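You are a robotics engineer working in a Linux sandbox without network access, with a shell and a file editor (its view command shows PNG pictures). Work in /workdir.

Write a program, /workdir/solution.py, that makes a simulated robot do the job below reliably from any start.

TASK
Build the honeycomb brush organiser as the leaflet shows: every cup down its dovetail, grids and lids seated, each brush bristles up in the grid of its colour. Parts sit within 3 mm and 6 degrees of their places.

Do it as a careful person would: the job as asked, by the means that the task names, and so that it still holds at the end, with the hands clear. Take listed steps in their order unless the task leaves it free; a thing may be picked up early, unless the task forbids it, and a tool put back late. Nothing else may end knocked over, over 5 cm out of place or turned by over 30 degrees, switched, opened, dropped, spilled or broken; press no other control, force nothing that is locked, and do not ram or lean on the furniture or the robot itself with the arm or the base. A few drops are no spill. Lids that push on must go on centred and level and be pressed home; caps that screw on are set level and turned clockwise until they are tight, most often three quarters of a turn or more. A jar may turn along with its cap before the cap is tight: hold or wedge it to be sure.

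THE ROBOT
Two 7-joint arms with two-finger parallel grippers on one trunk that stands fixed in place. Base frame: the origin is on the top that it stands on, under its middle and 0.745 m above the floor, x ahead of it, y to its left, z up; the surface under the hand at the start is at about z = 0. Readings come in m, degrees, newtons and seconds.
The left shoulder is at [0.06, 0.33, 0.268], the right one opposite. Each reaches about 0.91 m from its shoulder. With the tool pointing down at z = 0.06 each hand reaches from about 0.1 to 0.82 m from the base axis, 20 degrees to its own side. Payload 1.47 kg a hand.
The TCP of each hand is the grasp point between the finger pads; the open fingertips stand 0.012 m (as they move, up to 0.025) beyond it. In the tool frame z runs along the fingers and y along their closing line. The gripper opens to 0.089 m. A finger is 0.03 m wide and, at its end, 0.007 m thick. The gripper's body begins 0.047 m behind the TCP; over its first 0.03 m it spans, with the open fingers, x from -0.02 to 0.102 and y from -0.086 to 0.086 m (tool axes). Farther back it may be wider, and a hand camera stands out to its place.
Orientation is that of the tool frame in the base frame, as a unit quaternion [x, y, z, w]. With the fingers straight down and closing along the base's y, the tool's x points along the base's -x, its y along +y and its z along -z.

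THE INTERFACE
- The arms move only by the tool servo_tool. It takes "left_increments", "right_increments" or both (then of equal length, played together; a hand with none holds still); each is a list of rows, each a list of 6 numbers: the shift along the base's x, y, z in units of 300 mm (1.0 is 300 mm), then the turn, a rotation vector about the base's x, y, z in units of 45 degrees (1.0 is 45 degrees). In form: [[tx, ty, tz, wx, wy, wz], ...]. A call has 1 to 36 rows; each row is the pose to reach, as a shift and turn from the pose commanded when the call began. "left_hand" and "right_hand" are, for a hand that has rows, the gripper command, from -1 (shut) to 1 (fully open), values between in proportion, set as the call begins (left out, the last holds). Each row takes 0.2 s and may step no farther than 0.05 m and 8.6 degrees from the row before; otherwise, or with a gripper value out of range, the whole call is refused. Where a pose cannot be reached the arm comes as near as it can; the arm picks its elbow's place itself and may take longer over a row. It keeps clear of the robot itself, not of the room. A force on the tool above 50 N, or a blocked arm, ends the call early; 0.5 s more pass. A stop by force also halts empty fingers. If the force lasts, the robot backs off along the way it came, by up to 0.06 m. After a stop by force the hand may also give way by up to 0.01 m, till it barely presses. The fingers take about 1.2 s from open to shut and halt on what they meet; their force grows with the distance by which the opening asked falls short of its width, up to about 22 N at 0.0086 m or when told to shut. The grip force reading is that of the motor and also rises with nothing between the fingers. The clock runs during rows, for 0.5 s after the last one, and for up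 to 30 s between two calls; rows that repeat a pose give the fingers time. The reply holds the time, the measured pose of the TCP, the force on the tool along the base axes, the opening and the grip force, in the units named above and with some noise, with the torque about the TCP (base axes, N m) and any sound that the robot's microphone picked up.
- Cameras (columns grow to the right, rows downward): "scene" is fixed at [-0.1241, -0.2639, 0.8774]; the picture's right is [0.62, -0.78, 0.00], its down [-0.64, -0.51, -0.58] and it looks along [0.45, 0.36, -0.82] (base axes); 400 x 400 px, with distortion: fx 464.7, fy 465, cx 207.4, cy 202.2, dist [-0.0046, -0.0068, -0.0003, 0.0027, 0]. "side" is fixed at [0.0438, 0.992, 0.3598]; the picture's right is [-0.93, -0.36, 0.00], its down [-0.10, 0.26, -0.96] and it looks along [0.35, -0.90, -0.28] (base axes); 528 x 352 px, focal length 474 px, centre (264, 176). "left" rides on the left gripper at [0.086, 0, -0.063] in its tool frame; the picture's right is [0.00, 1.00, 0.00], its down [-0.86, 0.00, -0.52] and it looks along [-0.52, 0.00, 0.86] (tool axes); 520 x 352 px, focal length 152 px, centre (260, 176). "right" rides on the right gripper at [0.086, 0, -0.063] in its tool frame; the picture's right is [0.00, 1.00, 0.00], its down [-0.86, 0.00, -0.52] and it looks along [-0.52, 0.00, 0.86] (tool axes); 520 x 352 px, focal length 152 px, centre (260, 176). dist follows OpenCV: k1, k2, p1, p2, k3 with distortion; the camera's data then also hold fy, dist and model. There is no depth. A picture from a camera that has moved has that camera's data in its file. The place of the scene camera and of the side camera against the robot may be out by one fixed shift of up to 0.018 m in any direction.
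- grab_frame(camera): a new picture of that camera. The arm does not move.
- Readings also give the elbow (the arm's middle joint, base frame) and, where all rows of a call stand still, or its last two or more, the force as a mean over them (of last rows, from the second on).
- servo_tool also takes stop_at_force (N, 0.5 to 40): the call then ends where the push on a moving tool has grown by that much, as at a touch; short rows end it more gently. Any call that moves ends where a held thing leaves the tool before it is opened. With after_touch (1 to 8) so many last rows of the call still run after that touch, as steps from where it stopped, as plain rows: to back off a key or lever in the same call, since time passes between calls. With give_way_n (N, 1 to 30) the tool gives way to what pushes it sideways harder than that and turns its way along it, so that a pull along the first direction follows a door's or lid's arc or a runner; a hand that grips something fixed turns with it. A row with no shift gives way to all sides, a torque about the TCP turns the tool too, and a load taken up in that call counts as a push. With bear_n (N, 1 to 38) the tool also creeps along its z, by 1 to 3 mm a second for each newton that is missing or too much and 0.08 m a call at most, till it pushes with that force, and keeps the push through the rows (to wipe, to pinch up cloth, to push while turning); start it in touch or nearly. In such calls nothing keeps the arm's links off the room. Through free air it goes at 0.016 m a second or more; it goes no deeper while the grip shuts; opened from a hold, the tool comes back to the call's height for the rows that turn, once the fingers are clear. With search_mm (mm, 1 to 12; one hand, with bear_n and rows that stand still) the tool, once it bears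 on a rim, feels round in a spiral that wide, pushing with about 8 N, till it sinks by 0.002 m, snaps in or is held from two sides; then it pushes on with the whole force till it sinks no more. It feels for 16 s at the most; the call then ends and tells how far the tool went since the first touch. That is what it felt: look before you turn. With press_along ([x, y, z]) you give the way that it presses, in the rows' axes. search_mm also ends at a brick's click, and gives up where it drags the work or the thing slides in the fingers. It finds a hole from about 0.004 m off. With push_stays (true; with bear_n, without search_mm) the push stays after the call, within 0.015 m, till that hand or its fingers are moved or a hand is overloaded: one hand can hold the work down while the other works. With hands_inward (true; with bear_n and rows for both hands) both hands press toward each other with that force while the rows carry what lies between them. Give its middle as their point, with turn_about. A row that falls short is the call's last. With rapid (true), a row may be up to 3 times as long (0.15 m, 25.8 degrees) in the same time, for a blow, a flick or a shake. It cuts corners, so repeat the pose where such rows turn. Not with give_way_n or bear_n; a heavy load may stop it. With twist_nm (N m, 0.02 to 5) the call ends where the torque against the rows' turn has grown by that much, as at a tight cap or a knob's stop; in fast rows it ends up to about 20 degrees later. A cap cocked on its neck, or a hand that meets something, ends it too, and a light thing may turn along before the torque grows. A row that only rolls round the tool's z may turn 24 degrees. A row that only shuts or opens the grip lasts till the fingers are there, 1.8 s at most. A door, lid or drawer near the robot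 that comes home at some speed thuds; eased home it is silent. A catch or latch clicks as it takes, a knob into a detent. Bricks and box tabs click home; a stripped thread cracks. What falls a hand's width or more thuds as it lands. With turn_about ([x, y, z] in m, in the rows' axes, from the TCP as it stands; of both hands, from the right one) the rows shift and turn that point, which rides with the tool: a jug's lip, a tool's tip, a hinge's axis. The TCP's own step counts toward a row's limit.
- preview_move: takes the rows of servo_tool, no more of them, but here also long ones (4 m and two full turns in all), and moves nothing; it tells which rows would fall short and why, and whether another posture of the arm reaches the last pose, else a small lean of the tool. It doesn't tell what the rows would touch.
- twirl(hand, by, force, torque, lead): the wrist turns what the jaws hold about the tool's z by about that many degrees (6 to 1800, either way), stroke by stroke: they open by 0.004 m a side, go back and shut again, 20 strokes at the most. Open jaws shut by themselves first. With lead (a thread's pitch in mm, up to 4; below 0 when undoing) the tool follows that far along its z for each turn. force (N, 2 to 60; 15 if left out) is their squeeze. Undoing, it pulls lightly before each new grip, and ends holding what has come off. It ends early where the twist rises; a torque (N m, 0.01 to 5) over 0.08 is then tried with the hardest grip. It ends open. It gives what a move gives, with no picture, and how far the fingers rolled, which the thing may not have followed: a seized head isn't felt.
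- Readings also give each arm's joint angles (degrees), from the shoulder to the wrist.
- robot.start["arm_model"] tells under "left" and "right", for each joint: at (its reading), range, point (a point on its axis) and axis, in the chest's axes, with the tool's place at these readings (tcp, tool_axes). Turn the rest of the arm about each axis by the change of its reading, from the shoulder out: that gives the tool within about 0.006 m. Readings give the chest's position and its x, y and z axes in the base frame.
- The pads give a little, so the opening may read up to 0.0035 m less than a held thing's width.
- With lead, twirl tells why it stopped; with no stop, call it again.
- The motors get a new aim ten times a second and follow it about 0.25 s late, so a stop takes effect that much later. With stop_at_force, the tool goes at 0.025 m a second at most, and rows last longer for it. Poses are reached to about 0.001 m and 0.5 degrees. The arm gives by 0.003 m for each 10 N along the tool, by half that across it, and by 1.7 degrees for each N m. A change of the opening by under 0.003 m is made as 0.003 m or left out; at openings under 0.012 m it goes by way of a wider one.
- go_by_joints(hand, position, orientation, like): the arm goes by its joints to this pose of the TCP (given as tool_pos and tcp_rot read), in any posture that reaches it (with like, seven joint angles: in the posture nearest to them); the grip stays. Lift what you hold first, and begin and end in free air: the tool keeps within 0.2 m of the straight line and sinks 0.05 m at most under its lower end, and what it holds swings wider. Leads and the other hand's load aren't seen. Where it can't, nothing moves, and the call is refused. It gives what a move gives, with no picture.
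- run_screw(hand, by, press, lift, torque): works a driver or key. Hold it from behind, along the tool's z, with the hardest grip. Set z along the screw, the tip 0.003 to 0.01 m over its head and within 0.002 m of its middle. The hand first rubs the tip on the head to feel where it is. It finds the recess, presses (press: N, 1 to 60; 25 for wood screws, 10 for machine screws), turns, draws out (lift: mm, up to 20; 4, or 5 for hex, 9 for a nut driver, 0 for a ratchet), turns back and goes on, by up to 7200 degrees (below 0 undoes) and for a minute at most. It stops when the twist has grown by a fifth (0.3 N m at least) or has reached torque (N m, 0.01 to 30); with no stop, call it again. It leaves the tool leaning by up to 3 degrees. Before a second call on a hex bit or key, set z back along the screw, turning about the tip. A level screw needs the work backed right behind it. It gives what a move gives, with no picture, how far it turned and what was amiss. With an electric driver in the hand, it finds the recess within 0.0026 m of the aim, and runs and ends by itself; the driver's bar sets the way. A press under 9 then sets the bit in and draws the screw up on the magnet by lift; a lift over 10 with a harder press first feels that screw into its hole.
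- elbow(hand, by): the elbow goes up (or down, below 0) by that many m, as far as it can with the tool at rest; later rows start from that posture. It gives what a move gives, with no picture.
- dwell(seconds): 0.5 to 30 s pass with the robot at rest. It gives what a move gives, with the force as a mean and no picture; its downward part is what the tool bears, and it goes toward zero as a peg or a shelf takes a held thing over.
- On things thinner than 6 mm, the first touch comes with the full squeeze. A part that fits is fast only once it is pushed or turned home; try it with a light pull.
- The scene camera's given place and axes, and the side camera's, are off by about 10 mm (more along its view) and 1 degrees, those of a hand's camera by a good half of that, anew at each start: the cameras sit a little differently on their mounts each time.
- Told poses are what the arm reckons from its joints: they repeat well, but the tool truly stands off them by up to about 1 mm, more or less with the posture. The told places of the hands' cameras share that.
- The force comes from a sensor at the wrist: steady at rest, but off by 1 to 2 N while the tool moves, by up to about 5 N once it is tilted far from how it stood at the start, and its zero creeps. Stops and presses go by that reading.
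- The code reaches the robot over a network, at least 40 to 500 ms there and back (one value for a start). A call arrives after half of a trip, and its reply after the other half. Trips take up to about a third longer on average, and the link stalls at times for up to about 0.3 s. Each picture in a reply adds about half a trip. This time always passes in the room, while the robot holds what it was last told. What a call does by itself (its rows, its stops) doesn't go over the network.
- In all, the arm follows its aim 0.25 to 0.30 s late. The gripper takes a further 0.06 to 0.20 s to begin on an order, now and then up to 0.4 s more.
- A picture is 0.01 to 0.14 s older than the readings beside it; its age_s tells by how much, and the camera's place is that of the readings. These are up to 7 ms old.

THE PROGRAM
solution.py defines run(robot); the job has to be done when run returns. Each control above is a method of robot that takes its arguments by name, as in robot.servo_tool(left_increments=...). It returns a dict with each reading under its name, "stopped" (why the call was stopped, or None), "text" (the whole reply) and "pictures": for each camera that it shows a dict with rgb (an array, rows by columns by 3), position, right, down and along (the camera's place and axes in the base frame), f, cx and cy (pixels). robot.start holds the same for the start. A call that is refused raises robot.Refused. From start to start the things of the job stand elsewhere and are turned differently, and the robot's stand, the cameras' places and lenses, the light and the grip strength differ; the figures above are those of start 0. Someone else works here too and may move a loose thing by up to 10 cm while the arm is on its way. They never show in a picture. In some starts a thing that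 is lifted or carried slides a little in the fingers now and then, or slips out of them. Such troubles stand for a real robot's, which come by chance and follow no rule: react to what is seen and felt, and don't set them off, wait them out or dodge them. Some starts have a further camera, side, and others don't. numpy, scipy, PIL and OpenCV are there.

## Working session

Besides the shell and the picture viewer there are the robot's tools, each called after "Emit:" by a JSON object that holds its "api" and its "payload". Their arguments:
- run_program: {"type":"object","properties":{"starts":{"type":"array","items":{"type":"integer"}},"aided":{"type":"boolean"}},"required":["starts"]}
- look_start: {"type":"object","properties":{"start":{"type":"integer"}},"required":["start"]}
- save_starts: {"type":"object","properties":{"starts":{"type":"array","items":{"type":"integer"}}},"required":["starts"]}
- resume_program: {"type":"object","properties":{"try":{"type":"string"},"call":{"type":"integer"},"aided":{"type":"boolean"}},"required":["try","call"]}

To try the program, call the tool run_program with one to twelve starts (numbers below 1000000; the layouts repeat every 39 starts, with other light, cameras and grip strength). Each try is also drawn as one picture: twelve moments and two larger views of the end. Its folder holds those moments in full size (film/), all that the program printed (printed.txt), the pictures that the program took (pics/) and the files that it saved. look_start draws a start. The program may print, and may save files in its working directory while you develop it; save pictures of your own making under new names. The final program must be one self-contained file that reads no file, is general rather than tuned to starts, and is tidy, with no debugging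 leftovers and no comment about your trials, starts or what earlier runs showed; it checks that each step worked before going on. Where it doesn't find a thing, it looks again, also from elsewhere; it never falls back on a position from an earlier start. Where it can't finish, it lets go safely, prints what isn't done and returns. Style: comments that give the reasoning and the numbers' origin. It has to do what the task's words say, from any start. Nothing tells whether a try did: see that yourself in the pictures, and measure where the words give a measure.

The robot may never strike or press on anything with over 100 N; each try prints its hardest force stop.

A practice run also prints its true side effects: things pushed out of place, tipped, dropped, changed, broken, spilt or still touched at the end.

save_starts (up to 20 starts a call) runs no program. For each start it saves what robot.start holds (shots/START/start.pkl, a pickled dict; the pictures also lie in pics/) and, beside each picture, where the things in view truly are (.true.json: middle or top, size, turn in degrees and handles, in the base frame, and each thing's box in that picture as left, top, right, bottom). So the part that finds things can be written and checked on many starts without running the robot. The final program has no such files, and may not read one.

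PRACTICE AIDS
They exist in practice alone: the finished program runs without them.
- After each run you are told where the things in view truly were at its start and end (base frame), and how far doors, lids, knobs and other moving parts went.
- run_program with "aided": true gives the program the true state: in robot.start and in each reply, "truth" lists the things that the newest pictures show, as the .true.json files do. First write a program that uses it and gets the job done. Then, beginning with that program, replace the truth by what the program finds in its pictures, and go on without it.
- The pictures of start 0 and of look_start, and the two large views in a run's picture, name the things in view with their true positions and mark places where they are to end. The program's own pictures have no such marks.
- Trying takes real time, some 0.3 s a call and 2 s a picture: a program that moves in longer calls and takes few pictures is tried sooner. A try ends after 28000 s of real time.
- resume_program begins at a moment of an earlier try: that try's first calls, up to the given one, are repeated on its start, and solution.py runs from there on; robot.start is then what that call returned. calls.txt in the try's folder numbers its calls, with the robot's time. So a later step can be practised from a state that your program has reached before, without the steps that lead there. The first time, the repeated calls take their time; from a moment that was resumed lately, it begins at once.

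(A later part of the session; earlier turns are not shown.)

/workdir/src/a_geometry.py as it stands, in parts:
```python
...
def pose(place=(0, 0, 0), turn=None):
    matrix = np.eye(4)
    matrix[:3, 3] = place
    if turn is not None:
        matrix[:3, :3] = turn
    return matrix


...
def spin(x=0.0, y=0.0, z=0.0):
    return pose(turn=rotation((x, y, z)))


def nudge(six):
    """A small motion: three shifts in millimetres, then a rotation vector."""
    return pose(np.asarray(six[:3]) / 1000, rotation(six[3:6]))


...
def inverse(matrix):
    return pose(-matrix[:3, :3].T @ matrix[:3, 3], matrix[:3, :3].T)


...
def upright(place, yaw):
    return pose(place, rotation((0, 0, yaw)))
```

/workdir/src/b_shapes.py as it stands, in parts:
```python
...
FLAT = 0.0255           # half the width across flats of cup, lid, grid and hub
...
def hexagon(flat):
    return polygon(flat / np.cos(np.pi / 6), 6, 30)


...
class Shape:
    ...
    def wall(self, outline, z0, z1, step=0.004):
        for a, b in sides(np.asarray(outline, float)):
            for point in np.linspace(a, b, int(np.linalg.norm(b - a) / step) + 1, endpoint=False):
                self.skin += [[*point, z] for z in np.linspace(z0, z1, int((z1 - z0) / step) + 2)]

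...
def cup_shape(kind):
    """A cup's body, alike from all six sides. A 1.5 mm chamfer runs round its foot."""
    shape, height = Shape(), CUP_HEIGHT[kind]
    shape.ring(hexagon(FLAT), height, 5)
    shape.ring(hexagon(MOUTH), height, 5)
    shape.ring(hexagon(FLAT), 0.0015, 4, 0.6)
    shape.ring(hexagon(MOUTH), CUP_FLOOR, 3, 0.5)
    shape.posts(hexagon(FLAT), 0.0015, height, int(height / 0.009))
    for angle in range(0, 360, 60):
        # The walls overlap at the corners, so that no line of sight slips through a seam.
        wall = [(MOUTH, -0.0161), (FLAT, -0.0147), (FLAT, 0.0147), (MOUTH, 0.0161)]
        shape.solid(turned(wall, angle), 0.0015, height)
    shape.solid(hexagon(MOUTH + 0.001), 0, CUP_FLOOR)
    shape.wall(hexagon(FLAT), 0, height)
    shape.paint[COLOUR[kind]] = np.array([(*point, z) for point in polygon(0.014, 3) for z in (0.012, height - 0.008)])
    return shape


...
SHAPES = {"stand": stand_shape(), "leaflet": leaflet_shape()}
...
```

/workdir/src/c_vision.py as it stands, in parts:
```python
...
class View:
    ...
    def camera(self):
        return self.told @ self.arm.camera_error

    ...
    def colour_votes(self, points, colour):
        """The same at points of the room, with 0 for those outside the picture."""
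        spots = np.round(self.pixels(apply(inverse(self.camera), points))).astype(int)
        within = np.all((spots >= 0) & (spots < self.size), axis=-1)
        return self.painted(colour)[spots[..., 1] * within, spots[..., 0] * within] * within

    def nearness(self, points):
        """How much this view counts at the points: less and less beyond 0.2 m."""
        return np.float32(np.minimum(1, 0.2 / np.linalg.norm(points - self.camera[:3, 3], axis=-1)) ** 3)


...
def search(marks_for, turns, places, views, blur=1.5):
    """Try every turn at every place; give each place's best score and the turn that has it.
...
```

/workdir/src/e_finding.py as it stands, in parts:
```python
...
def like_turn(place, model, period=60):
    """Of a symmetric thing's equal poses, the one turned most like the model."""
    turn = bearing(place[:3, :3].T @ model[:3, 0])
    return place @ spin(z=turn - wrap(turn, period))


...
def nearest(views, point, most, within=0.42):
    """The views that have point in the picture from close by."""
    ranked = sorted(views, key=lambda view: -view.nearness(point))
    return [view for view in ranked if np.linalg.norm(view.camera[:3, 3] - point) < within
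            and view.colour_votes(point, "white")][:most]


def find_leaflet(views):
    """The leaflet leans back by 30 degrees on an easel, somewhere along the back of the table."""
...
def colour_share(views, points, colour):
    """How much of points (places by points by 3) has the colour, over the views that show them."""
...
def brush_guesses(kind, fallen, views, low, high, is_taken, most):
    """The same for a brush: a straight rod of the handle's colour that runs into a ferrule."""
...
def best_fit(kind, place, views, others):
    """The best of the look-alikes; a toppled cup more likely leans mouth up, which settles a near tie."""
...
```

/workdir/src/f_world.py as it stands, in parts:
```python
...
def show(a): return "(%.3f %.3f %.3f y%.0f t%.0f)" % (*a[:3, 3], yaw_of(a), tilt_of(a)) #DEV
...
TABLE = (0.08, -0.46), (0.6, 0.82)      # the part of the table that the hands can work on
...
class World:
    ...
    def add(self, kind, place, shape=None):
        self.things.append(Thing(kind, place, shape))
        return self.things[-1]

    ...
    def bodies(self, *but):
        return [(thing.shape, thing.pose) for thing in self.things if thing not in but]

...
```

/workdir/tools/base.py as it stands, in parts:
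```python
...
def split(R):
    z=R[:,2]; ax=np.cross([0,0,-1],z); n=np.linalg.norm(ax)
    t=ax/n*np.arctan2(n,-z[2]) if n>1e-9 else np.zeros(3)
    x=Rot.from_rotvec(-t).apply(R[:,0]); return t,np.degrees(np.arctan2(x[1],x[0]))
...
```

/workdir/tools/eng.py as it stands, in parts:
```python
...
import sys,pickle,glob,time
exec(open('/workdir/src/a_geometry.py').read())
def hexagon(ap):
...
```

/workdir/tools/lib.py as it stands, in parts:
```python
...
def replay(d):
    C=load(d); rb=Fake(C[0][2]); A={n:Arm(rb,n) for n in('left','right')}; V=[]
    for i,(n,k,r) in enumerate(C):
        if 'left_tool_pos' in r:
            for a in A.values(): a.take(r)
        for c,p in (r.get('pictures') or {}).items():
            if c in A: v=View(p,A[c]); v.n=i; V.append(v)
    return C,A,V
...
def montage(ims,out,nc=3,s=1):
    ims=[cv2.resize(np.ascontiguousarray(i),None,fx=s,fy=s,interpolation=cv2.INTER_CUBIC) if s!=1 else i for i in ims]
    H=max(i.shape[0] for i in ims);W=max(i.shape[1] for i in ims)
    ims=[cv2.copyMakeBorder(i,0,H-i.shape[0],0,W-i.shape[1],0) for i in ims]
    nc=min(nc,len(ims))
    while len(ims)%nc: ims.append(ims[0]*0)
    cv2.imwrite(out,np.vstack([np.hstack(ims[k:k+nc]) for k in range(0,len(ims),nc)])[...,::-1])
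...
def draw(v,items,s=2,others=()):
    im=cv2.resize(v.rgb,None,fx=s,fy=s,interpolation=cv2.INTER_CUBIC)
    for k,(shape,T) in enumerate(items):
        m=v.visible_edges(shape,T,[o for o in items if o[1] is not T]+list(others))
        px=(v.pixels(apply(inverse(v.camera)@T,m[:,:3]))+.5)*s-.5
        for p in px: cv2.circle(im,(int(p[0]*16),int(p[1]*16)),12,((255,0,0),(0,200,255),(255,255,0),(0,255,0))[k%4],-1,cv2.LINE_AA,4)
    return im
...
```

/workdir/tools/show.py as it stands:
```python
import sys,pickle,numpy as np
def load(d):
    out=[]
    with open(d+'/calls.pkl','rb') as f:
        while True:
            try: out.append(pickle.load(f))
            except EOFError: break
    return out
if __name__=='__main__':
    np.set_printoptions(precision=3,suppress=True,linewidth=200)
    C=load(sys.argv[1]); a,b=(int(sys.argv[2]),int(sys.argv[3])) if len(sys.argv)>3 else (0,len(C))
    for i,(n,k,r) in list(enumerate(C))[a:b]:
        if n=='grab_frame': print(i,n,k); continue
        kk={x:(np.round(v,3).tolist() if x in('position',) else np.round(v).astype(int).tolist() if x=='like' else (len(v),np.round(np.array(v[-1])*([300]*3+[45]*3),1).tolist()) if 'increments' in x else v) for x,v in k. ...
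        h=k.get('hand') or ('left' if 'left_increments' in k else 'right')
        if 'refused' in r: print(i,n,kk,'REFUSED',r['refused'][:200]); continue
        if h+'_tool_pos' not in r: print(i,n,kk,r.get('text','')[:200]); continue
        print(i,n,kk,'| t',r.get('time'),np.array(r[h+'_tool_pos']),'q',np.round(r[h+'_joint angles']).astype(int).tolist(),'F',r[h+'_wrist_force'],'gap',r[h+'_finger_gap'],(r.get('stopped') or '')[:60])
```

View /workdir/runs/012_start1/film.png

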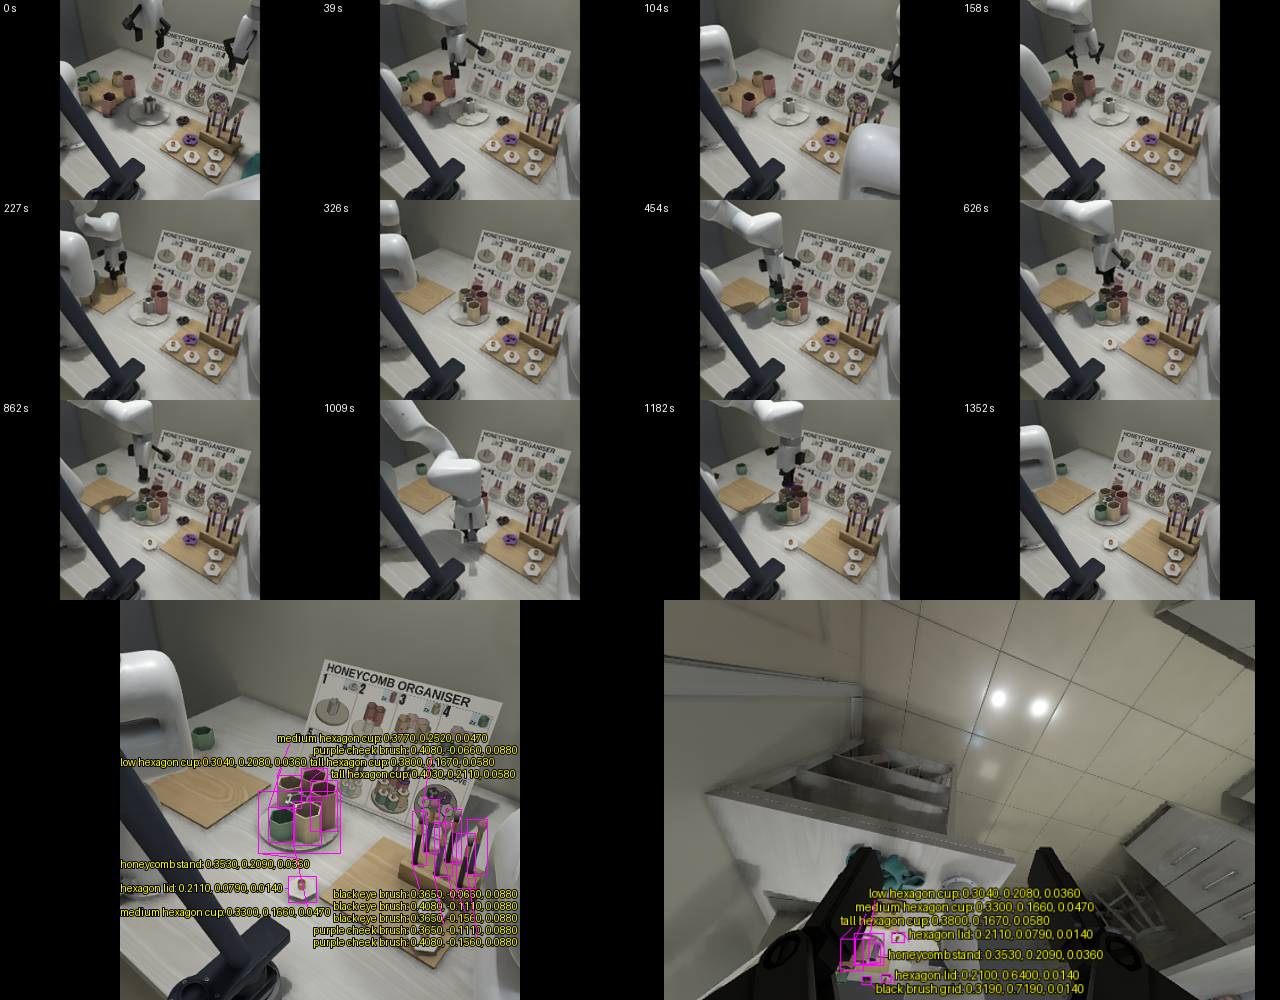

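```bash
cd /workdir && grep -v "travel\|rail" runs/012_start1/printed.txt | awk '$1>420 && $1<500 && $1+0>0' | cut -c1-160 | head -40; grep -n "^ *[0-9]* .*55[4-9]\.\|^ *[0-9]* .*56[0-4]\." runs/012_start1/calls.txt | head; ./py tools/show.py runs/012_start1 | awk '/t 55[4-9]|t 56[0-4]/' | cut -c1-260
```

```text
421 probe d(0.2 -0.9 22.3|-0.3 0.2 -0.1) [-1.1 -0.4  1. ]
422 push d(0.5 -0.7 21.9|-0.8 0.5 -0.4) [-1.1 -0.2  1.4]
425 put down low (0.447 0.640 0.000 y0 t0)
428 held low 0.75 87 d(-0.2 0.0 0.2|0.0 -0.1 -0.0)
437 sight low 0.74 73 like 0.85 d(-0.8 0.5 0.3|-0.4 0.3 -0.1)
437 PICK low (0.446 0.640 0.001 y0 t1) left grasp (-0.000 0.000 0.048 y30 t0) cost 0.0 0.0 1.1 to (0.325 0.253 0.012 y-58 t0)
440 sight low 0.76 73 like 1.00 d(-0.3 -0.3 -0.5|-0.1 0.1 0.2)
442 sight low 0.74 79 like 1.00 d(0.2 0.2 -0.1|-0.1 0.0 0.2)
445 down d(-0.1 -0.3 0.5|-0.1 -0.1 0.2) [ 0.   0.  -0.2]
447 grip 0.0511 [ 0.1  0.  -0.2]
451 held low 0.73 90 d(0.7 1.1 -0.3|0.2 0.3 0.2)
451 stand 0.74 409 d(0.1 0.3 0.0|-0.0 0.0 0.0)
454 held low 0.72 90 d(-0.1 0.2 0.1|-0.0 -0.1 0.0)
454 stand 0.69 381 d(-0.1 -0.4 0.0|-0.0 0.0 -0.0)
458 probe d(-0.9 -0.4 33.3|0.1 0.4 0.2) [-0.8 -0.9 -0.6]
459 push d(0.3 -0.8 22.0|-0.2 0.4 -0.0) [-1.5  0.   1.2]
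462 put down low (0.447 0.640 0.000 y0 t0)
465 held low 0.75 90 d(-0.1 -0.0 0.0|0.1 -0.1 -0.1)
476 sight low 0.76 72 like 0.85 d(-1.7 0.2 -0.5|-0.5 0.8 0.2)
476 PICK low (0.445 0.641 0.000 y0 t1) left grasp (-0.000 0.000 0.048 y30 t0) cost 0.0 0.0 1.1 to (0.325 0.253 0.012 y-58 t0)
478 sight low 0.77 73 like 1.00 d(0.1 0.2 0.4|0.2 0.1 -0.5)
481 sight low 0.78 79 like 1.00 d(0.2 -0.1 -0.6|-0.2 0.1 0.3)
483 down d(-0.4 -0.2 0.5|0.0 -0.2 0.2) [-0.3  0.1 -0.3]
486 grip 0.0511 [-0.1  0.1 -0.1]
488 put down low (0.447 0.640 0.000 y0 t0)
489 held low 0.73 88 d(0.7 1.2 -0.4|0.3 0.2 0.2)
498 sight low 0.79 73 like 0.85 d(-1.1 -0.1 0.1|-0.6 0.6 -0.2)
498 PICK low (0.446 0.640 0.001 y-0 t1) left grasp (-0.000 0.000 0.048 y30 t0) cost 0.0 0.0 1.1 to (0.325 0.253 0.012 y-58 t0)
356:356 554.5 s go_by_joints
357:357 554.8 s grab_frame
358:358 555.1 s preview_move
359:359 556.7 s servo_tool
360:360 556.9 s grab_frame
361:361 559.0 s servo_tool
362:362 560.1 s servo_tool
363:363 561.3 s servo_tool
364:364 562.3 s servo_tool
365:365 563.7 s servo_tool
356 go_by_joints {'hand': 'left', 'position': [0.3, 0.207, 0.169], 'like': [27, -38, 0, 160, 0, 58, -1]} | t 554.5 [0.301 0.207 0.169] q [26, -38, 0, 160, 0, 58, -2] F [-0.2, 0.2, -0.3] gap 0.0148 
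359 servo_tool {'left_increments': (4, [1.0, 0.9, -36.7, 0.9, 0.3, -0.2])} | t 556.7 [0.301 0.207 0.132] q [26, -33, 1, 163, 0, 50, -1] F [0.1, 0.0, -0.2] gap 0.0148 
361 servo_tool {'left_increments': (2, [1.0, 0.0, 0.2, -0.2, -0.0, -0.8])} | t 559.0 [0.302 0.208 0.132] q [26, -32, 1, 163, 0, 50, -2] F [-0.1, -0.1, -0.5] gap 0.0148 
362 servo_tool {'left_increments': (2, [0.1, -0.6, 0.3, -0.1, -0.0, -0.1])} | t 560.1 [0.302 0.208 0.132] q [26, -32, 1, 163, 0, 50, -2] F [-0.1, -0.1, -0.3] gap 0.0148 
363 servo_tool {'left_increments': (2, [-0.0, -0.5, 0.3, -0.1, -0.0, -0.1])} | t 561.3 [0.303 0.207 0.133] q [26, -32, 1, 163, 0, 50, -2] F [-0.2, 0.4, -0.3] gap 0.0148 
364 servo_tool {'left_increments': (1, [0.0, 0.0, 0.0, 0.0, 0.0, 0.0]), 'left_hand': -1.0} | t 562.3 [0.303 0.207 0.133] q [26, -32, 1, 163, 0, 50, -2] F [-0.3, 0.4, -0.3] gap 0.0148 
365 servo_tool {'left_increments': (3, [0.0, 0.0, 36.4, 0.0, 0.0, 0.0])} | t 563.7 [0.303 0.207 0.169] q [26, -37, 1, 159, 0, 58, -3] F [0.0, 0.3, -0.5] gap 0.0148 
```

```bash
cd /workdir && python - <<'E'
p='src/a_geometry.py'; s=open(p).read()
s=s.replace('''    return pose(-matrix[:3, :3].T @ matrix[:3, 3], matrix[:3, :3].T)''','''    return np.linalg.inv(matrix)''')
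open(p,'w').write(s)
p='src/b_shapes.py'; s=open(p).read()
s=s.replace('''    shape.wall(hexagon(FLAT), 0, height)
''','''    shape.wall(hexagon(FLAT), 0, height)
    for flat in (0.021, 0.014, 0.007):      # no finger is to go into it
        shape.wall(hexagon(flat), height - 0.001, height)
''')
open(p,'w').write(s)
E
cat >> tools/lib.py <<'E'
def resurvey(d,upto=None):
    """calibrated views of a job's run"""
    C,A,V=replay(d); S=np.array([t for t in C[0][2]['truth'] if 'stand' in t['name']][0]['centre'])*[1,1,0] if 'truth' in C[0][2] else None
    import re
    for l in open(d+'/printed.txt'):
        m=re.search(r'calibrated (\w+) .*\((.*) y(.*) t0\) d\((.*)\|(.*)\)',l)
        if m:
            A[m[1]].camera_error=nudge([*map(float,m[4].split()),*map(float,m[5].split())])
            if m[1]=='left': stand=like_turn(upright([*map(float,m[2].split())],float(m[3])),spin(z=-90))
    t=0
    for i,(n,k,r) in enumerate(C):
        t=r.get('time',t)
        for v in V:
            if v.n==i: v.t=t
    return C,A,[v for v in V if v.n>0],stand
E
cat > /tmp/t5.py <<'E'
from lib import *
import lib,time
C,A,V,stand=resurvey('runs/012_start1'); V=[v for v in V if v.t<73]
W=World(); W.stand=W.add('stand',stand); W.add('leaflet',find_leaflet(V).pose)
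p=np.array([.408,-.111,.093])
print([(v.camera[:3,3].round(2).tolist(),int(v.colour_votes(p,'black')),float(v.nearness(p).round(2))) for v in V if v.nearness(p)>.1])
print(colour_share(V,p[None,None],'black'))
G=brush_guesses('black brush',False,V,*TABLE,W.is_taken,9)
for g in G:
    f=best_fit('black brush',g,V,W.bodies()); print(show(g),show(f.pose),'%.2f %d %.2f'%(f.support,f.seen,f.likeness))
near=nearest(V,p,4)
montage([draw(v,[(SHAPES['black brush'],pose((.408,-.111,.008)))],2) for v in near],'v/a.png',2,.75)
E
./py /tmp/t5.py
```

```text
[([0.41, 0.1, 0.3], 0, 0.33000001311302185), ([0.25, 0.18, 0.3], 0, 0.14000000059604645), ([0.41, 0.25, 0.3], 0, 0.10999999940395355), ([0.35, 0.24, 0.29], 1, 0.11999999731779099), ([0.42, 0.24, 0.22], 0, 0.1599999964237213), ([0.38, 0.17, 0.27], 0, 0.2199999988079071), ([0.28, 0.16, 0.22], 0, 0.23999999463558197), ([0.41, -0.36, 0.29], -1, 0.25), ([0.25, -0.28, 0.29], 1, 0.27000001072883606), ([0.41, -0.2, 0.29], 1, 0.7400000095367432), ([0.25, -0.12, 0.29], -1, 0.4699999988079071), ([0.41, -0.04, 0.29], 1, 0.8299999833106995), ([0.25, 0.04, 0.29], 0, 0.3100000023841858), ([0.36, 0.19, 0.28], 0, 0.17000000178813934), ([0.42, 0.23, 0.23], 0, 0.1599999964237213), ([0.35, 0.26, 0.27], 1, 0.10999999940395355), ([0.27, 0.21, 0.23], 0, 0.15000000596046448)]
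[0.732]
(0.364 -0.156 0.008 y0 t0) (0.364 -0.156 0.007 y-0 t0) 0.52 164 0.92
(0.408 -0.104 0.008 y0 t0) (0.407 -0.107 0.004 y-1 t2) 0.37 182 0.28
(0.364 -0.068 0.008 y0 t0) (0.364 -0.067 0.008 y6 t0) 0.58 219 0.92
(0.368 -0.112 0.008 y0 t0) (0.365 -0.112 0.008 y1 t1) 0.50 221 0.18
(0.366 -0.056 0.008 y0 t0) (0.366 -0.057 0.012 y0 t1) 0.39 208 0.42
(0.406 -0.066 0.008 y0 t0) (0.407 -0.068 0.007 y9 t1) 0.48 160 0.27
(0.406 -0.118 0.008 y0 t0) (0.408 -0.115 0.006 y-0 t0) 0.34 201 0.48
(0.416 -0.162 0.008 y0 t0) (0.415 -0.160 0.005 y-0 t1) 0.36 142 0.05
(0.370 -0.142 0.008 y0 t0) (0.369 -0.142 0.007 y-9 t1) 0.35 167 0.12
```

View /workdir/v/a.png

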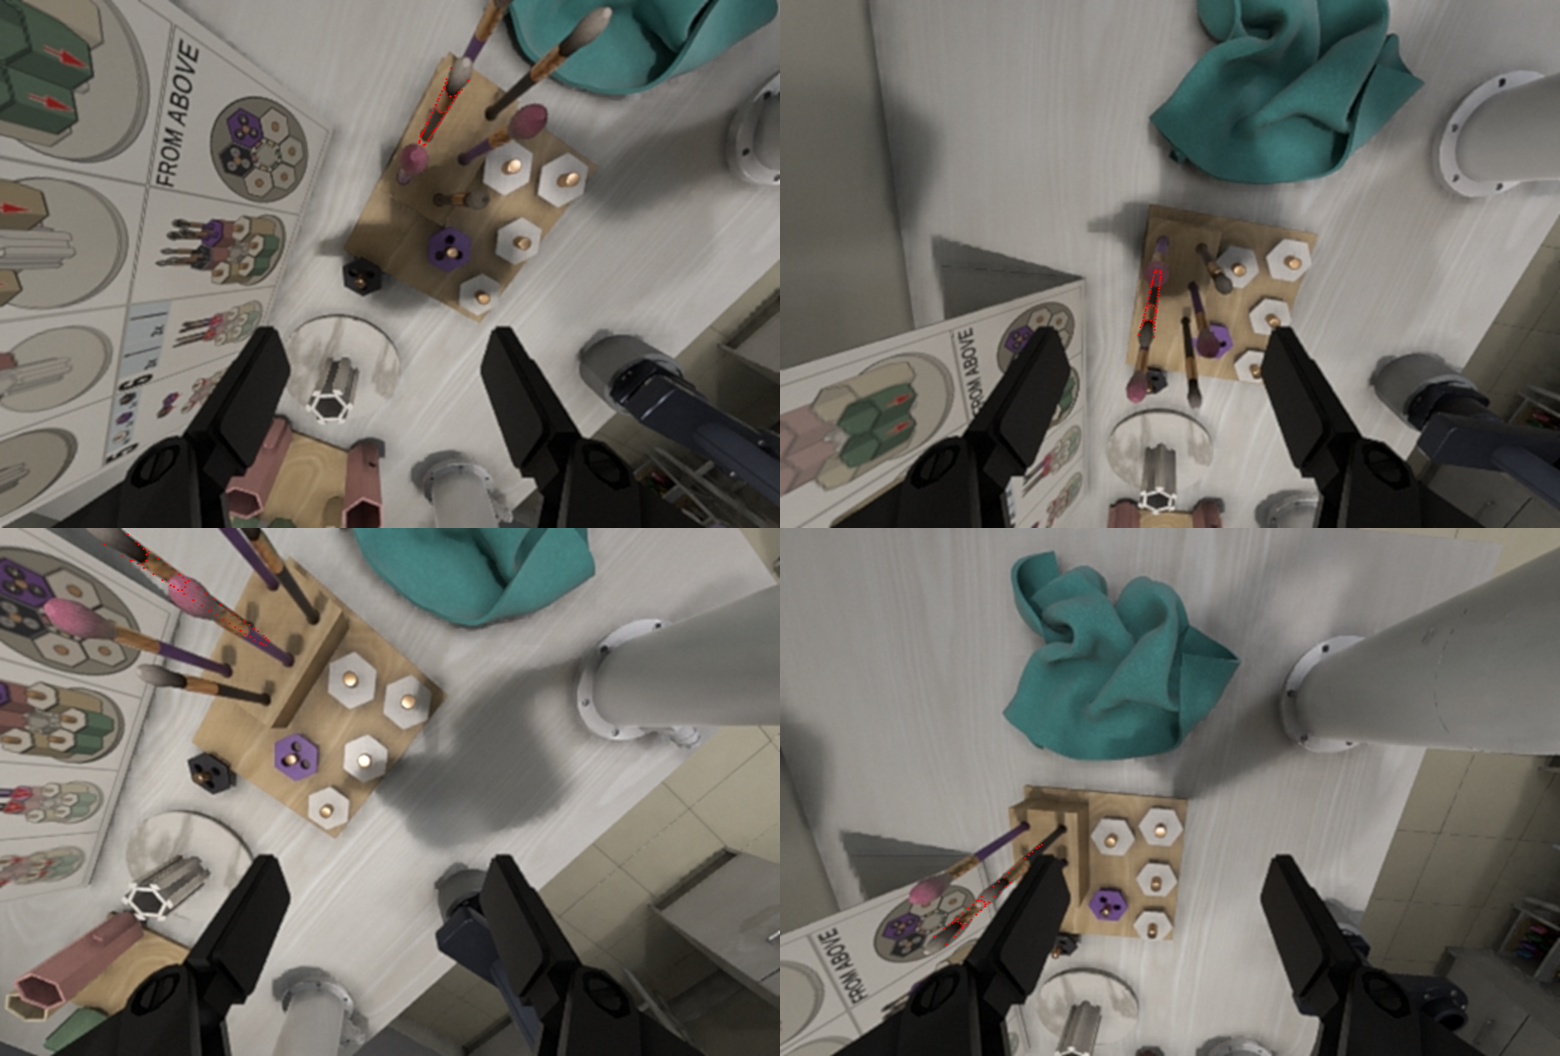

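```bash
cd /workdir && ls && wc -l src/*.py tools/*.py && cat src/a_geometry.py src/b_shapes.py
```

```text
__pycache__
build.sh
pics
py
runs
shots
solution.py
src
start0
tools
v
   100 src/a_geometry.py
   311 src/b_shapes.py
   257 src/c_vision.py
   151 src/d_arm.py
   222 src/e_finding.py
   141 src/f_world.py
   276 src/g_planner.py
   488 src/h_job.py
    61 tools/base.py
    50 tools/dry.py
   115 tools/eng.py
    86 tools/lib.py
    20 tools/m1.py
    21 tools/m2.py
    46 tools/m3.py
    29 tools/m4.py
    26 tools/rec.py
    18 tools/show.py
     7 tools/up.py
    16 tools/vp.py
    23 tools/x_reach.py
    12 tools/x_room.py
    20 tools/x_survey.py
  2496 total
import copy
import itertools

import cv2
import numpy as np
from scipy import ndimage, optimize, spatial
from scipy.spatial.transform import Rotation

# ----------------------------------------------------------------------------
# Poses: 4 x 4 matrices, lengths in metres, angles in degrees.
# ----------------------------------------------------------------------------
UP = np.array([0.0, 0.0, 1.0])


def wrap(angle, period=360.0):
    return (angle + period / 2) % period - period / 2


def unit(vector):
    return np.asarray(vector, float) / max(np.linalg.norm(vector), 1e-12)


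def heading(angle):
    return np.array([np.cos(np.radians(angle)), np.sin(np.radians(angle)), 0.0])


def bearing(vector):
    return np.degrees(np.arctan2(vector[1], vector[0]))


def angle_between(a, b):
    return np.degrees(np.arccos(np.clip(unit(a) @ unit(b), -1, 1)))


def rotation(rotvec):
    return cv2.Rodrigues(np.radians(np.asarray(rotvec, float)))[0]


def rotvec_of(matrix):
    return Rotation.from_matrix(matrix[:3, :3]).as_rotvec(degrees=True)


def pose(place=(0, 0, 0), turn=None):
    matrix = np.eye(4)
    matrix[:3, 3] = place
    if turn is not None:
        matrix[:3, :3] = turn
    return matrix


def shift(x=0.0, y=0.0, z=0.0):
    return pose((x, y, z))


def spin(x=0.0, y=0.0, z=0.0):
    return pose(turn=rotation((x, y, z)))


def nudge(six):
    """A small motion: three shifts in millimetres, then a rotation vector."""
    return pose(np.asarray(six[:3]) / 1000, rotation(six[3:6]))


def lifted(matrix, height):
    return shift(z=height) @ matrix


def inverse(matrix):
    return np.linalg.inv(matrix)


def apply(matrix, points):
    return np.asarray(points) @ matrix[:3, :3].T + matrix[:3, 3]


def gap_between(a, b):
    """Distance and angle from one pose to another."""
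    cosine = (np.trace(a[:3, :3].T @ b[:3, :3]) - 1) / 2
    return np.linalg.norm(a[:3, 3] - b[:3, 3]), np.degrees(np.arccos(np.clip(cosine, -1, 1)))


def turn_onto(a, b):
    """The shortest rotation that takes direction a to direction b."""
    axis = np.cross(a, b)
    if np.linalg.norm(axis) < 1e-9:
        axis = np.cross(a, [0.6, 0.8, 0.0] if abs(unit(a)[2]) > 0.5 else UP)
    return rotation(unit(axis) * angle_between(a, b))


def tilt_of(matrix):
    return angle_between(matrix[:3, 2], UP)


def yaw_of(matrix):
    """The heading of a thing's x axis once the thing is stood upright."""
    return bearing(turn_onto(matrix[:3, 2], UP) @ matrix[:3, 0])


def upright(place, yaw):
    return pose(place, rotation((0, 0, yaw)))


# ----------------------------------------------------------------------------
# Shapes. The sizes are the kit's, measured on its parts. Every part has its
# origin in the middle of its foot and z upward; a cup has its rail on +x.
# ----------------------------------------------------------------------------
FLAT = 0.0255           # half the width across flats of cup, lid, grid and hub
MOUTH = 0.023           # the same inside a cup
CUP_HEIGHT = {"tall": 0.092, "medium": 0.070, "low": 0.048}
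CUP_FLOOR = 0.003
PLATE_TOP, HUB_TOP = 0.012, 0.072
SEAT_RADIUS = 0.0529    # hub axis to cup axis, in the middle of the dovetail's 1.3 mm of play
PLUG, LID_TOP, KNOB_TOP = 0.009, 0.012, 0.027
KNOB_RADIUS = {"lid": 0.0075, "black grid": 0.006, "purple grid": 0.006}
HOLE_RING, HOLE_RADIUS = 0.0131, 0.0063
HOLE_ANGLES = (30, 150, 270)
BRUSH_LENGTH = 0.160
BRUSH_RADII = {"black brush": (0.0043, 0.0055), "purple brush": (0.005, 0.008)}  # handle, head
BOARD_TOP, RACK_TOP = 0.008, 0.050
COLOUR = {"tall": "pink", "medium": "tan", "low": "green", "lid": "white", "black grid": "dark grey",
          "purple grid": "purple", "black brush": "black", "purple brush": "purple"}
CUPS, COVERS, BRUSHES = tuple(CUP_HEIGHT), tuple(KNOB_RADIUS), tuple(BRUSH_RADII)


def polygon(radius, corners, first=0.0):
    return np.array([heading(first + 360 * k / corners)[:2] for k in range(corners)]) * radius


def hexagon(flat):
    return polygon(flat / np.cos(np.pi / 6), 6, 30)


def rectangle(x0, x1, y0, y1):
    return np.array([(x0, y0), (x1, y0), (x1, y1), (x0, y1)])


def turned(outline, angle):
    return np.asarray(outline) @ rotation((0, 0, angle))[:2, :2].T


def sides(outline):
    return zip(outline, np.roll(outline, -1, axis=0))


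class Shape:
    """A thing as the program knows it.

    marks:  points on its edges, each with the edge's direction and a weight
    rods:   cones about z, whose outline depends on where they are seen from
    solids: convex bodies, as planes, that hide what lies behind them
    skin:   points on its surface that the hand has to keep clear of
    paint:  for each of its colours, points that show that colour from all round
    """

    def __init__(self):
        self.marks, self.rods, self.solids, self.skin, self.paint = [], [], [], [], {}

    def line(self, a, b, count, weight=1.0):
        a, b = np.array(a, float), np.array(b, float)
        for share in (np.arange(count) + 0.75) / (count + 0.5):
            self.marks.append([*(a + (b - a) * share), *unit(b - a), weight])

    def ring(self, outline, z, count, weight=1.0):
        for a, b in sides(outline):
            self.line([*a, z], [*b, z], count, weight)

    def circle(self, radius, z, count, weight=1.0, middle=(0, 0, 0)):
        for angle in np.arange(count) * 360 / count:
            self.marks.append([*(heading(angle) * radius + middle + UP * z), *heading(angle + 90), weight])

    def posts(self, outline, z0, z1, count, weight=1.0):
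        for corner in outline:
            self.line([*corner, z0], [*corner, z1], count, weight)

    def solid(self, outline, z0, z1):
        planes = [[0, 0, 1, -z1], [0, 0, -1, z0]]
        for a, b in sides(np.asarray(outline, float)):
            normal = unit([b[1] - a[1], a[0] - b[0]])
            normal *= np.sign(normal @ (a - np.mean(outline, axis=0)))
            planes.append([*normal, 0, -normal @ a])
        self.solids.append(planes)

    def wall(self, outline, z0, z1, step=0.004):
        for a, b in sides(np.asarray(outline, float)):
            for point in np.linspace(a, b, int(np.linalg.norm(b - a) / step) + 1, endpoint=False):
                self.skin += [[*point, z] for z in np.linspace(z0, z1, int((z1 - z0) / step) + 2)]

    def done(self):
        most = max((len(planes) for planes in self.solids), default=1)
        self.solids = np.array([p + p[:1] * (most - len(p)) for p in self.solids], np.float32).reshape(-1, most, 4)
        self.solids[..., 3] += 1e-4     # shrunk a hair, so that no edge is hidden by its own body
        self.marks = np.array(self.marks, float).reshape(-1, 7)
        self.skin = np.array(self.skin, float).reshape(-1, 3)
        cloud = np.vstack([self.skin, self.marks[:, :3]])
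        self.middle = (cloud.min(axis=0) + cloud.max(axis=0)) / 2
        self.reach = np.linalg.norm(cloud - self.middle, axis=1).max()
        return self

    def edges(self, eye):
        """The marks, with those of the rods' outlines as seen from eye."""
        found = [self.marks]
        for r0, z0, r1, z1, count, weight in self.rods:
            share = ((np.arange(count) + 0.75) / (count + 0.5))[:, None]
            slope = (r1 - r0) / (z1 - z0)
            cosine = (r0 + slope * (eye[2] - z0)) / max(np.hypot(*eye[:2]), 1e-6)
            for side in (1, -1) if abs(cosine) < 0.95 else ():
                out = heading(bearing(eye) + side * np.degrees(np.arccos(cosine)))
                a, b = out * r0 + UP * z0, out * r1 + UP * z1
                found.append(np.hstack([a + (b - a) * share, np.tile([*unit(b - a), weight], (count, 1))]))
        return np.vstack(found)

    def hides(self, eye, points):
        """Which lines of sight from eye to the points pass through the body."""
        planes = self.solids.transpose(1, 0, 2)
        start = (planes[..., :3] @ eye.astype(np.float32) + planes[..., 3])[..., None]
        end = planes[..., :3] @ points.T.astype(np.float32) + planes[..., 3:]
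        with np.errstate(all="ignore"):
            crossing = start / (start - end)
        enters = np.where(start > 0, np.where(end > 0, 2, crossing), 0).max(axis=0)
        leaves = np.where((start <= 0) & (end > 0), crossing, 1).min(axis=0)
        return (enters < leaves).any(axis=0)


class Compound:
    """Shapes, each with its pose, that are fitted as one."""

    def __init__(self, parts):
        self.parts, self.middle, self.reach = parts, np.zeros(3), 0.2

    def edges(self, eye):
        found = [(shape.edges(apply(inverse(place), eye)), place) for shape, place in self.parts]
        return np.vstack([np.hstack([apply(place, marks[:, :3]), marks[:, 3:6] @ place[:3, :3].T, marks[:, 6:]])
                          for marks, place in found])

    def hides(self, eye, points):
        return np.any([shape.hides(apply(inverse(place), eye), apply(inverse(place), points))
                       for shape, place in self.parts], axis=0)


def stand_shape():
    """A round plate and a hollow hub, whose corner posts form six dovetail slots."""
    shape = Shape()
    bore, back, mouth, root = 0.0163, 0.0199, 0.0062, 0.0101
    corner = FLAT * np.tan(np.pi / 6)
    slot = np.array([(FLAT, -corner), (FLAT, -mouth), (back, -root), (back, root), (FLAT, mouth), (FLAT, corner)])
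    shape.ring(hexagon(bore), HUB_TOP, 5)
    shape.ring(hexagon(bore), PLATE_TOP, 2, 0.3)
    shape.circle(0.09, PLATE_TOP - 0.001, 48, 0.3)
    shape.solid(polygon(0.088, 6), 0, PLATE_TOP - 0.002)
    for angle in range(0, 360, 60):
        face = turned(slot, angle)
        for a, b, count in zip(face, face[1:], (2, 1, 4, 1, 2)):
            shape.line([*a, HUB_TOP], [*b, HUB_TOP], count, 1.0 if count != 2 else 0.6)
        shape.posts(face[[1, 4]], PLATE_TOP, HUB_TOP, 4, 0.6)
        shape.solid(turned(rectangle(bore, back, -0.0113, 0.0113), angle), PLATE_TOP, HUB_TOP)
        shape.solid(np.vstack([face[3:], turned(slot[1:3], angle + 60)]), PLATE_TOP, HUB_TOP)
    shape.wall(hexagon(FLAT), PLATE_TOP, HUB_TOP)
    shape.wall(hexagon(bore), HUB_TOP - 0.001, HUB_TOP)
    for radius in (0.09, 0.075, 0.06, 0.045):
        shape.wall(polygon(radius, 24), PLATE_TOP - 0.001, PLATE_TOP, 0.01)
    return shape.done()


RAIL = np.array([(FLAT, -0.0044), (0.0317, -0.0078), (0.0317, 0.0078), (FLAT, 0.0044)])
RAIL_TOP = 0.042


def add_rail(shape):
    for a, b, count in zip(RAIL, RAIL[1:], (1, 4, 1)):
        shape.line([*a, RAIL_TOP], [*b, RAIL_TOP], count)
    shape.posts(RAIL[1:3], 0.002, RAIL_TOP, 7)
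    shape.solid(RAIL, 0.002, RAIL_TOP)
    shape.wall(RAIL, 0.0, RAIL_TOP)
    return shape


def cup_shape(kind):
    """A cup's body, alike from all six sides. A 1.5 mm chamfer runs round its foot."""
    shape, height = Shape(), CUP_HEIGHT[kind]
    shape.ring(hexagon(FLAT), height, 5)
    shape.ring(hexagon(MOUTH), height, 5)
    shape.ring(hexagon(FLAT), 0.0015, 4, 0.6)
    shape.ring(hexagon(MOUTH), CUP_FLOOR, 3, 0.5)
    shape.posts(hexagon(FLAT), 0.0015, height, int(height / 0.009))
    for angle in range(0, 360, 60):
        # The walls overlap at the corners, so that no line of sight slips through a seam.
        wall = [(MOUTH, -0.0161), (FLAT, -0.0147), (FLAT, 0.0147), (MOUTH, 0.0161)]
        shape.solid(turned(wall, angle), 0.0015, height)
    shape.solid(hexagon(MOUTH + 0.001), 0, CUP_FLOOR)
    shape.wall(hexagon(FLAT), 0, height)
    for flat in (0.021, 0.014, 0.007):      # no finger is to go into it
        shape.wall(hexagon(flat), height - 0.001, height)
    shape.paint[COLOUR[kind]] = np.array([(*point, z) for point in polygon(0.014, 3) for z in (0.012, height - 0.008)])
    return shape


def cover_shape(kind):
    """A lid or a grid: a plug, a plate and a round knob; a grid has three holes as well."""
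    shape, knob = Shape(), KNOB_RADIUS[kind]
    shape.ring(hexagon(FLAT - 0.0002), LID_TOP, 6)
    shape.ring(hexagon(FLAT - 0.0002), PLUG, 2, 0.3)
    shape.ring(hexagon(0.021), 0, 3, 0.4)
    shape.circle(knob - 0.0003, KNOB_TOP - 0.0003, 12, 0.7)
    shape.circle(knob, LID_TOP, 10, 0.7)
    shape.rods.append((knob, LID_TOP, knob, KNOB_TOP, 3, 0.7))
    for angle in HOLE_ANGLES if kind != "lid" else ():
        shape.circle(HOLE_RADIUS, LID_TOP, 10, 0.8, heading(angle) * HOLE_RING)
    shape.solid(hexagon(FLAT - 0.0002), PLUG, LID_TOP)
    shape.solid(hexagon(0.021), 0, PLUG)
    shape.solid(polygon(knob - 0.0004, 8), LID_TOP, KNOB_TOP - 0.0003)
    shape.wall(hexagon(FLAT), PLUG, LID_TOP)
    shape.wall(hexagon(0.015), LID_TOP - 0.001, LID_TOP)
    shape.wall(hexagon(0.022), 0, 0.001)
    shape.wall(polygon(knob, 10), LID_TOP, KNOB_TOP)
    shape.paint["warm"] = np.array([(0, 0, 0.018), (0, 0, 0.022)])
    shape.paint[COLOUR[kind]] = np.array([(*point, LID_TOP) for point in polygon(0.0195, 6)])
    return shape.done()


FERRULE = (0.112, 0.136)


def brush_shape(kind):
    """A handle with a tapered end, a copper ferrule and an egg-shaped head."""
    shape, (handle, head) = Shape(), BRUSH_RADII[kind]
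    profile = [(0.6 * handle, 0.002), (handle, 0.02), (handle, FERRULE[0]), (handle, FERRULE[1]),
               (head, 0.146), (0.9 * head, 0.153)]
    for ((r0, z0), (r1, z1)), count in zip(zip(profile, profile[1:]), (3, 12, 4, 2, 1)):
        shape.rods.append((r0, z0, r1, z1, count, 1.0))
        shape.solid(polygon(min(r0, r1) * 0.98, 6), z0, z1)
        shape.wall(polygon(max(r0, r1), 8), z0, z1, 0.005)
    for z in FERRULE:
        shape.circle(handle, z, 10, 0.7)
    shape.wall(polygon(0.6 * head, 6), BRUSH_LENGTH - 0.001, BRUSH_LENGTH)
    shape.paint["copper"] = np.outer((0.119, 0.124, 0.129), UP)
    shape.paint[COLOUR[kind]] = np.outer((0.07, 0.08, 0.09, 0.1), UP)
    return shape.done()


def leaflet_shape():
    """An A3 board, printed with two rows of four panels. It faces -x."""
    shape, half, height = Shape(), 0.213, 0.305
    for y in (-half, -0.104, 0, 0.104, half):
        shape.line((0, y, 0), (0, y, 0.27), 14)
    for z in (0, 0.14, height):
        shape.line((0, -half, z), (0, half, z), 24)
    for angle in range(0, 360, 15):     # the disc of the view from above
        out, along = heading(angle), heading(angle + 90)
        shape.marks.append([0, 0.046 * out[0] - 0.155, 0.046 * out[1] + 0.064, 0, *along[:2], 1])
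    shape.solid(rectangle(0, 0.02, -half, half), 0, height)
    shape.skin = [(0, y, z) for y in np.linspace(-half, half, 72) for z in np.linspace(0, height, 52)]
    return shape.done()


def prism_shape(outline, z0, z1, step=0.01):
    """A plain obstacle."""
    shape = Shape()
    shape.solid(outline, z0, z1)
    middle = np.mean(outline, axis=0)
    shape.wall(outline, z0, z1, step)
    for share in (0.7, 0.4, 0.1):
        shape.wall(middle + (outline - middle) * share, z1 - 0.001, z1, step)
    return shape.done()


SHAPES = {"stand": stand_shape(), "leaflet": leaflet_shape()}
SHAPES.update({kind: add_rail(cup_shape(kind)).done() for kind in CUPS})
SHAPES.update({kind: cover_shape(kind) for kind in COVERS})
SHAPES.update({kind: brush_shape(kind) for kind in BRUSHES})
PLAIN_CUPS = {kind: cup_shape(kind).done() for kind in CUPS}
RAIL_ALONE = add_rail(Shape()).done()


# ----------------------------------------------------------------------------
# The gripper, in the tool frame.
# ----------------------------------------------------------------------------
FULL_OPENING = 0.089
MOUNT = pose((0.086, 0, -0.063), spin(y=-31.2)[:3, :3] @ spin(z=90)[:3, :3])    # the hand camera as told


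def fingertip(gap):
    """How far the tips stand beyond the TCP: they swing on 55 mm links, from 12 mm (open) to 25 mm."""
    return np.sqrt(0.055 ** 2 - (gap / 2 - 0.009) ** 2) - 0.030


def hand_boxes(gap):
    """The hand as boxes, each [low corner, high corner]. The first four are the fingers."""
    tip, y = fingertip(gap), gap / 2
    one_side = [[(-0.015, y, tip - 0.05), (0.015, y + 0.007, tip)],                      # pad
                [(-0.009, y + 0.007, tip - 0.05), (0.009, y + 0.013, tip - 0.009)],      # its backing
                [(-0.015, y + 0.002, -0.06), (0.015, y + 0.021, tip - 0.046)],           # inner link
                [(-0.009, y + 0.013, -0.06), (0.009, y + 0.034, tip - 0.040)],           # outer link
                [(-0.009, y + 0.030, -0.10), (0.009, y + 0.050, tip - 0.054)]]
    boxes = []
    for low, high in one_side:
        boxes += [[low, high], [(low[0], -high[1], low[2]), (high[0], -low[1], high[2])]]
    boxes += [[(-0.021, -0.05, -0.08), (0.021, 0.05, -0.047)],      # body, widening toward the wrist
              [(-0.038, -0.05, -0.25), (0.038, 0.05, -0.075)],
              [(-0.060, -0.025, -0.13), (-0.030, 0.025, -0.075)],   # box on its back
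              [(0.030, -0.008, -0.125), (0.095, 0.008, -0.065)],    # camera bracket
              [(0.068, -0.020, -0.090), (0.112, 0.020, -0.045)]]    # camera
    return np.array(boxes)


def hand_shape(gap):
    """What the hand hides from its own camera, with 1 mm to spare."""
    shape = Shape()
    for low, high in hand_boxes(gap)[:12] + np.array([-0.001, 0.001])[:, None]:
        shape.solid(rectangle(low[0], high[0], low[1], high[1]), low[2], high[2])
        shape.skin += [low, high]
    return shape.done()
```

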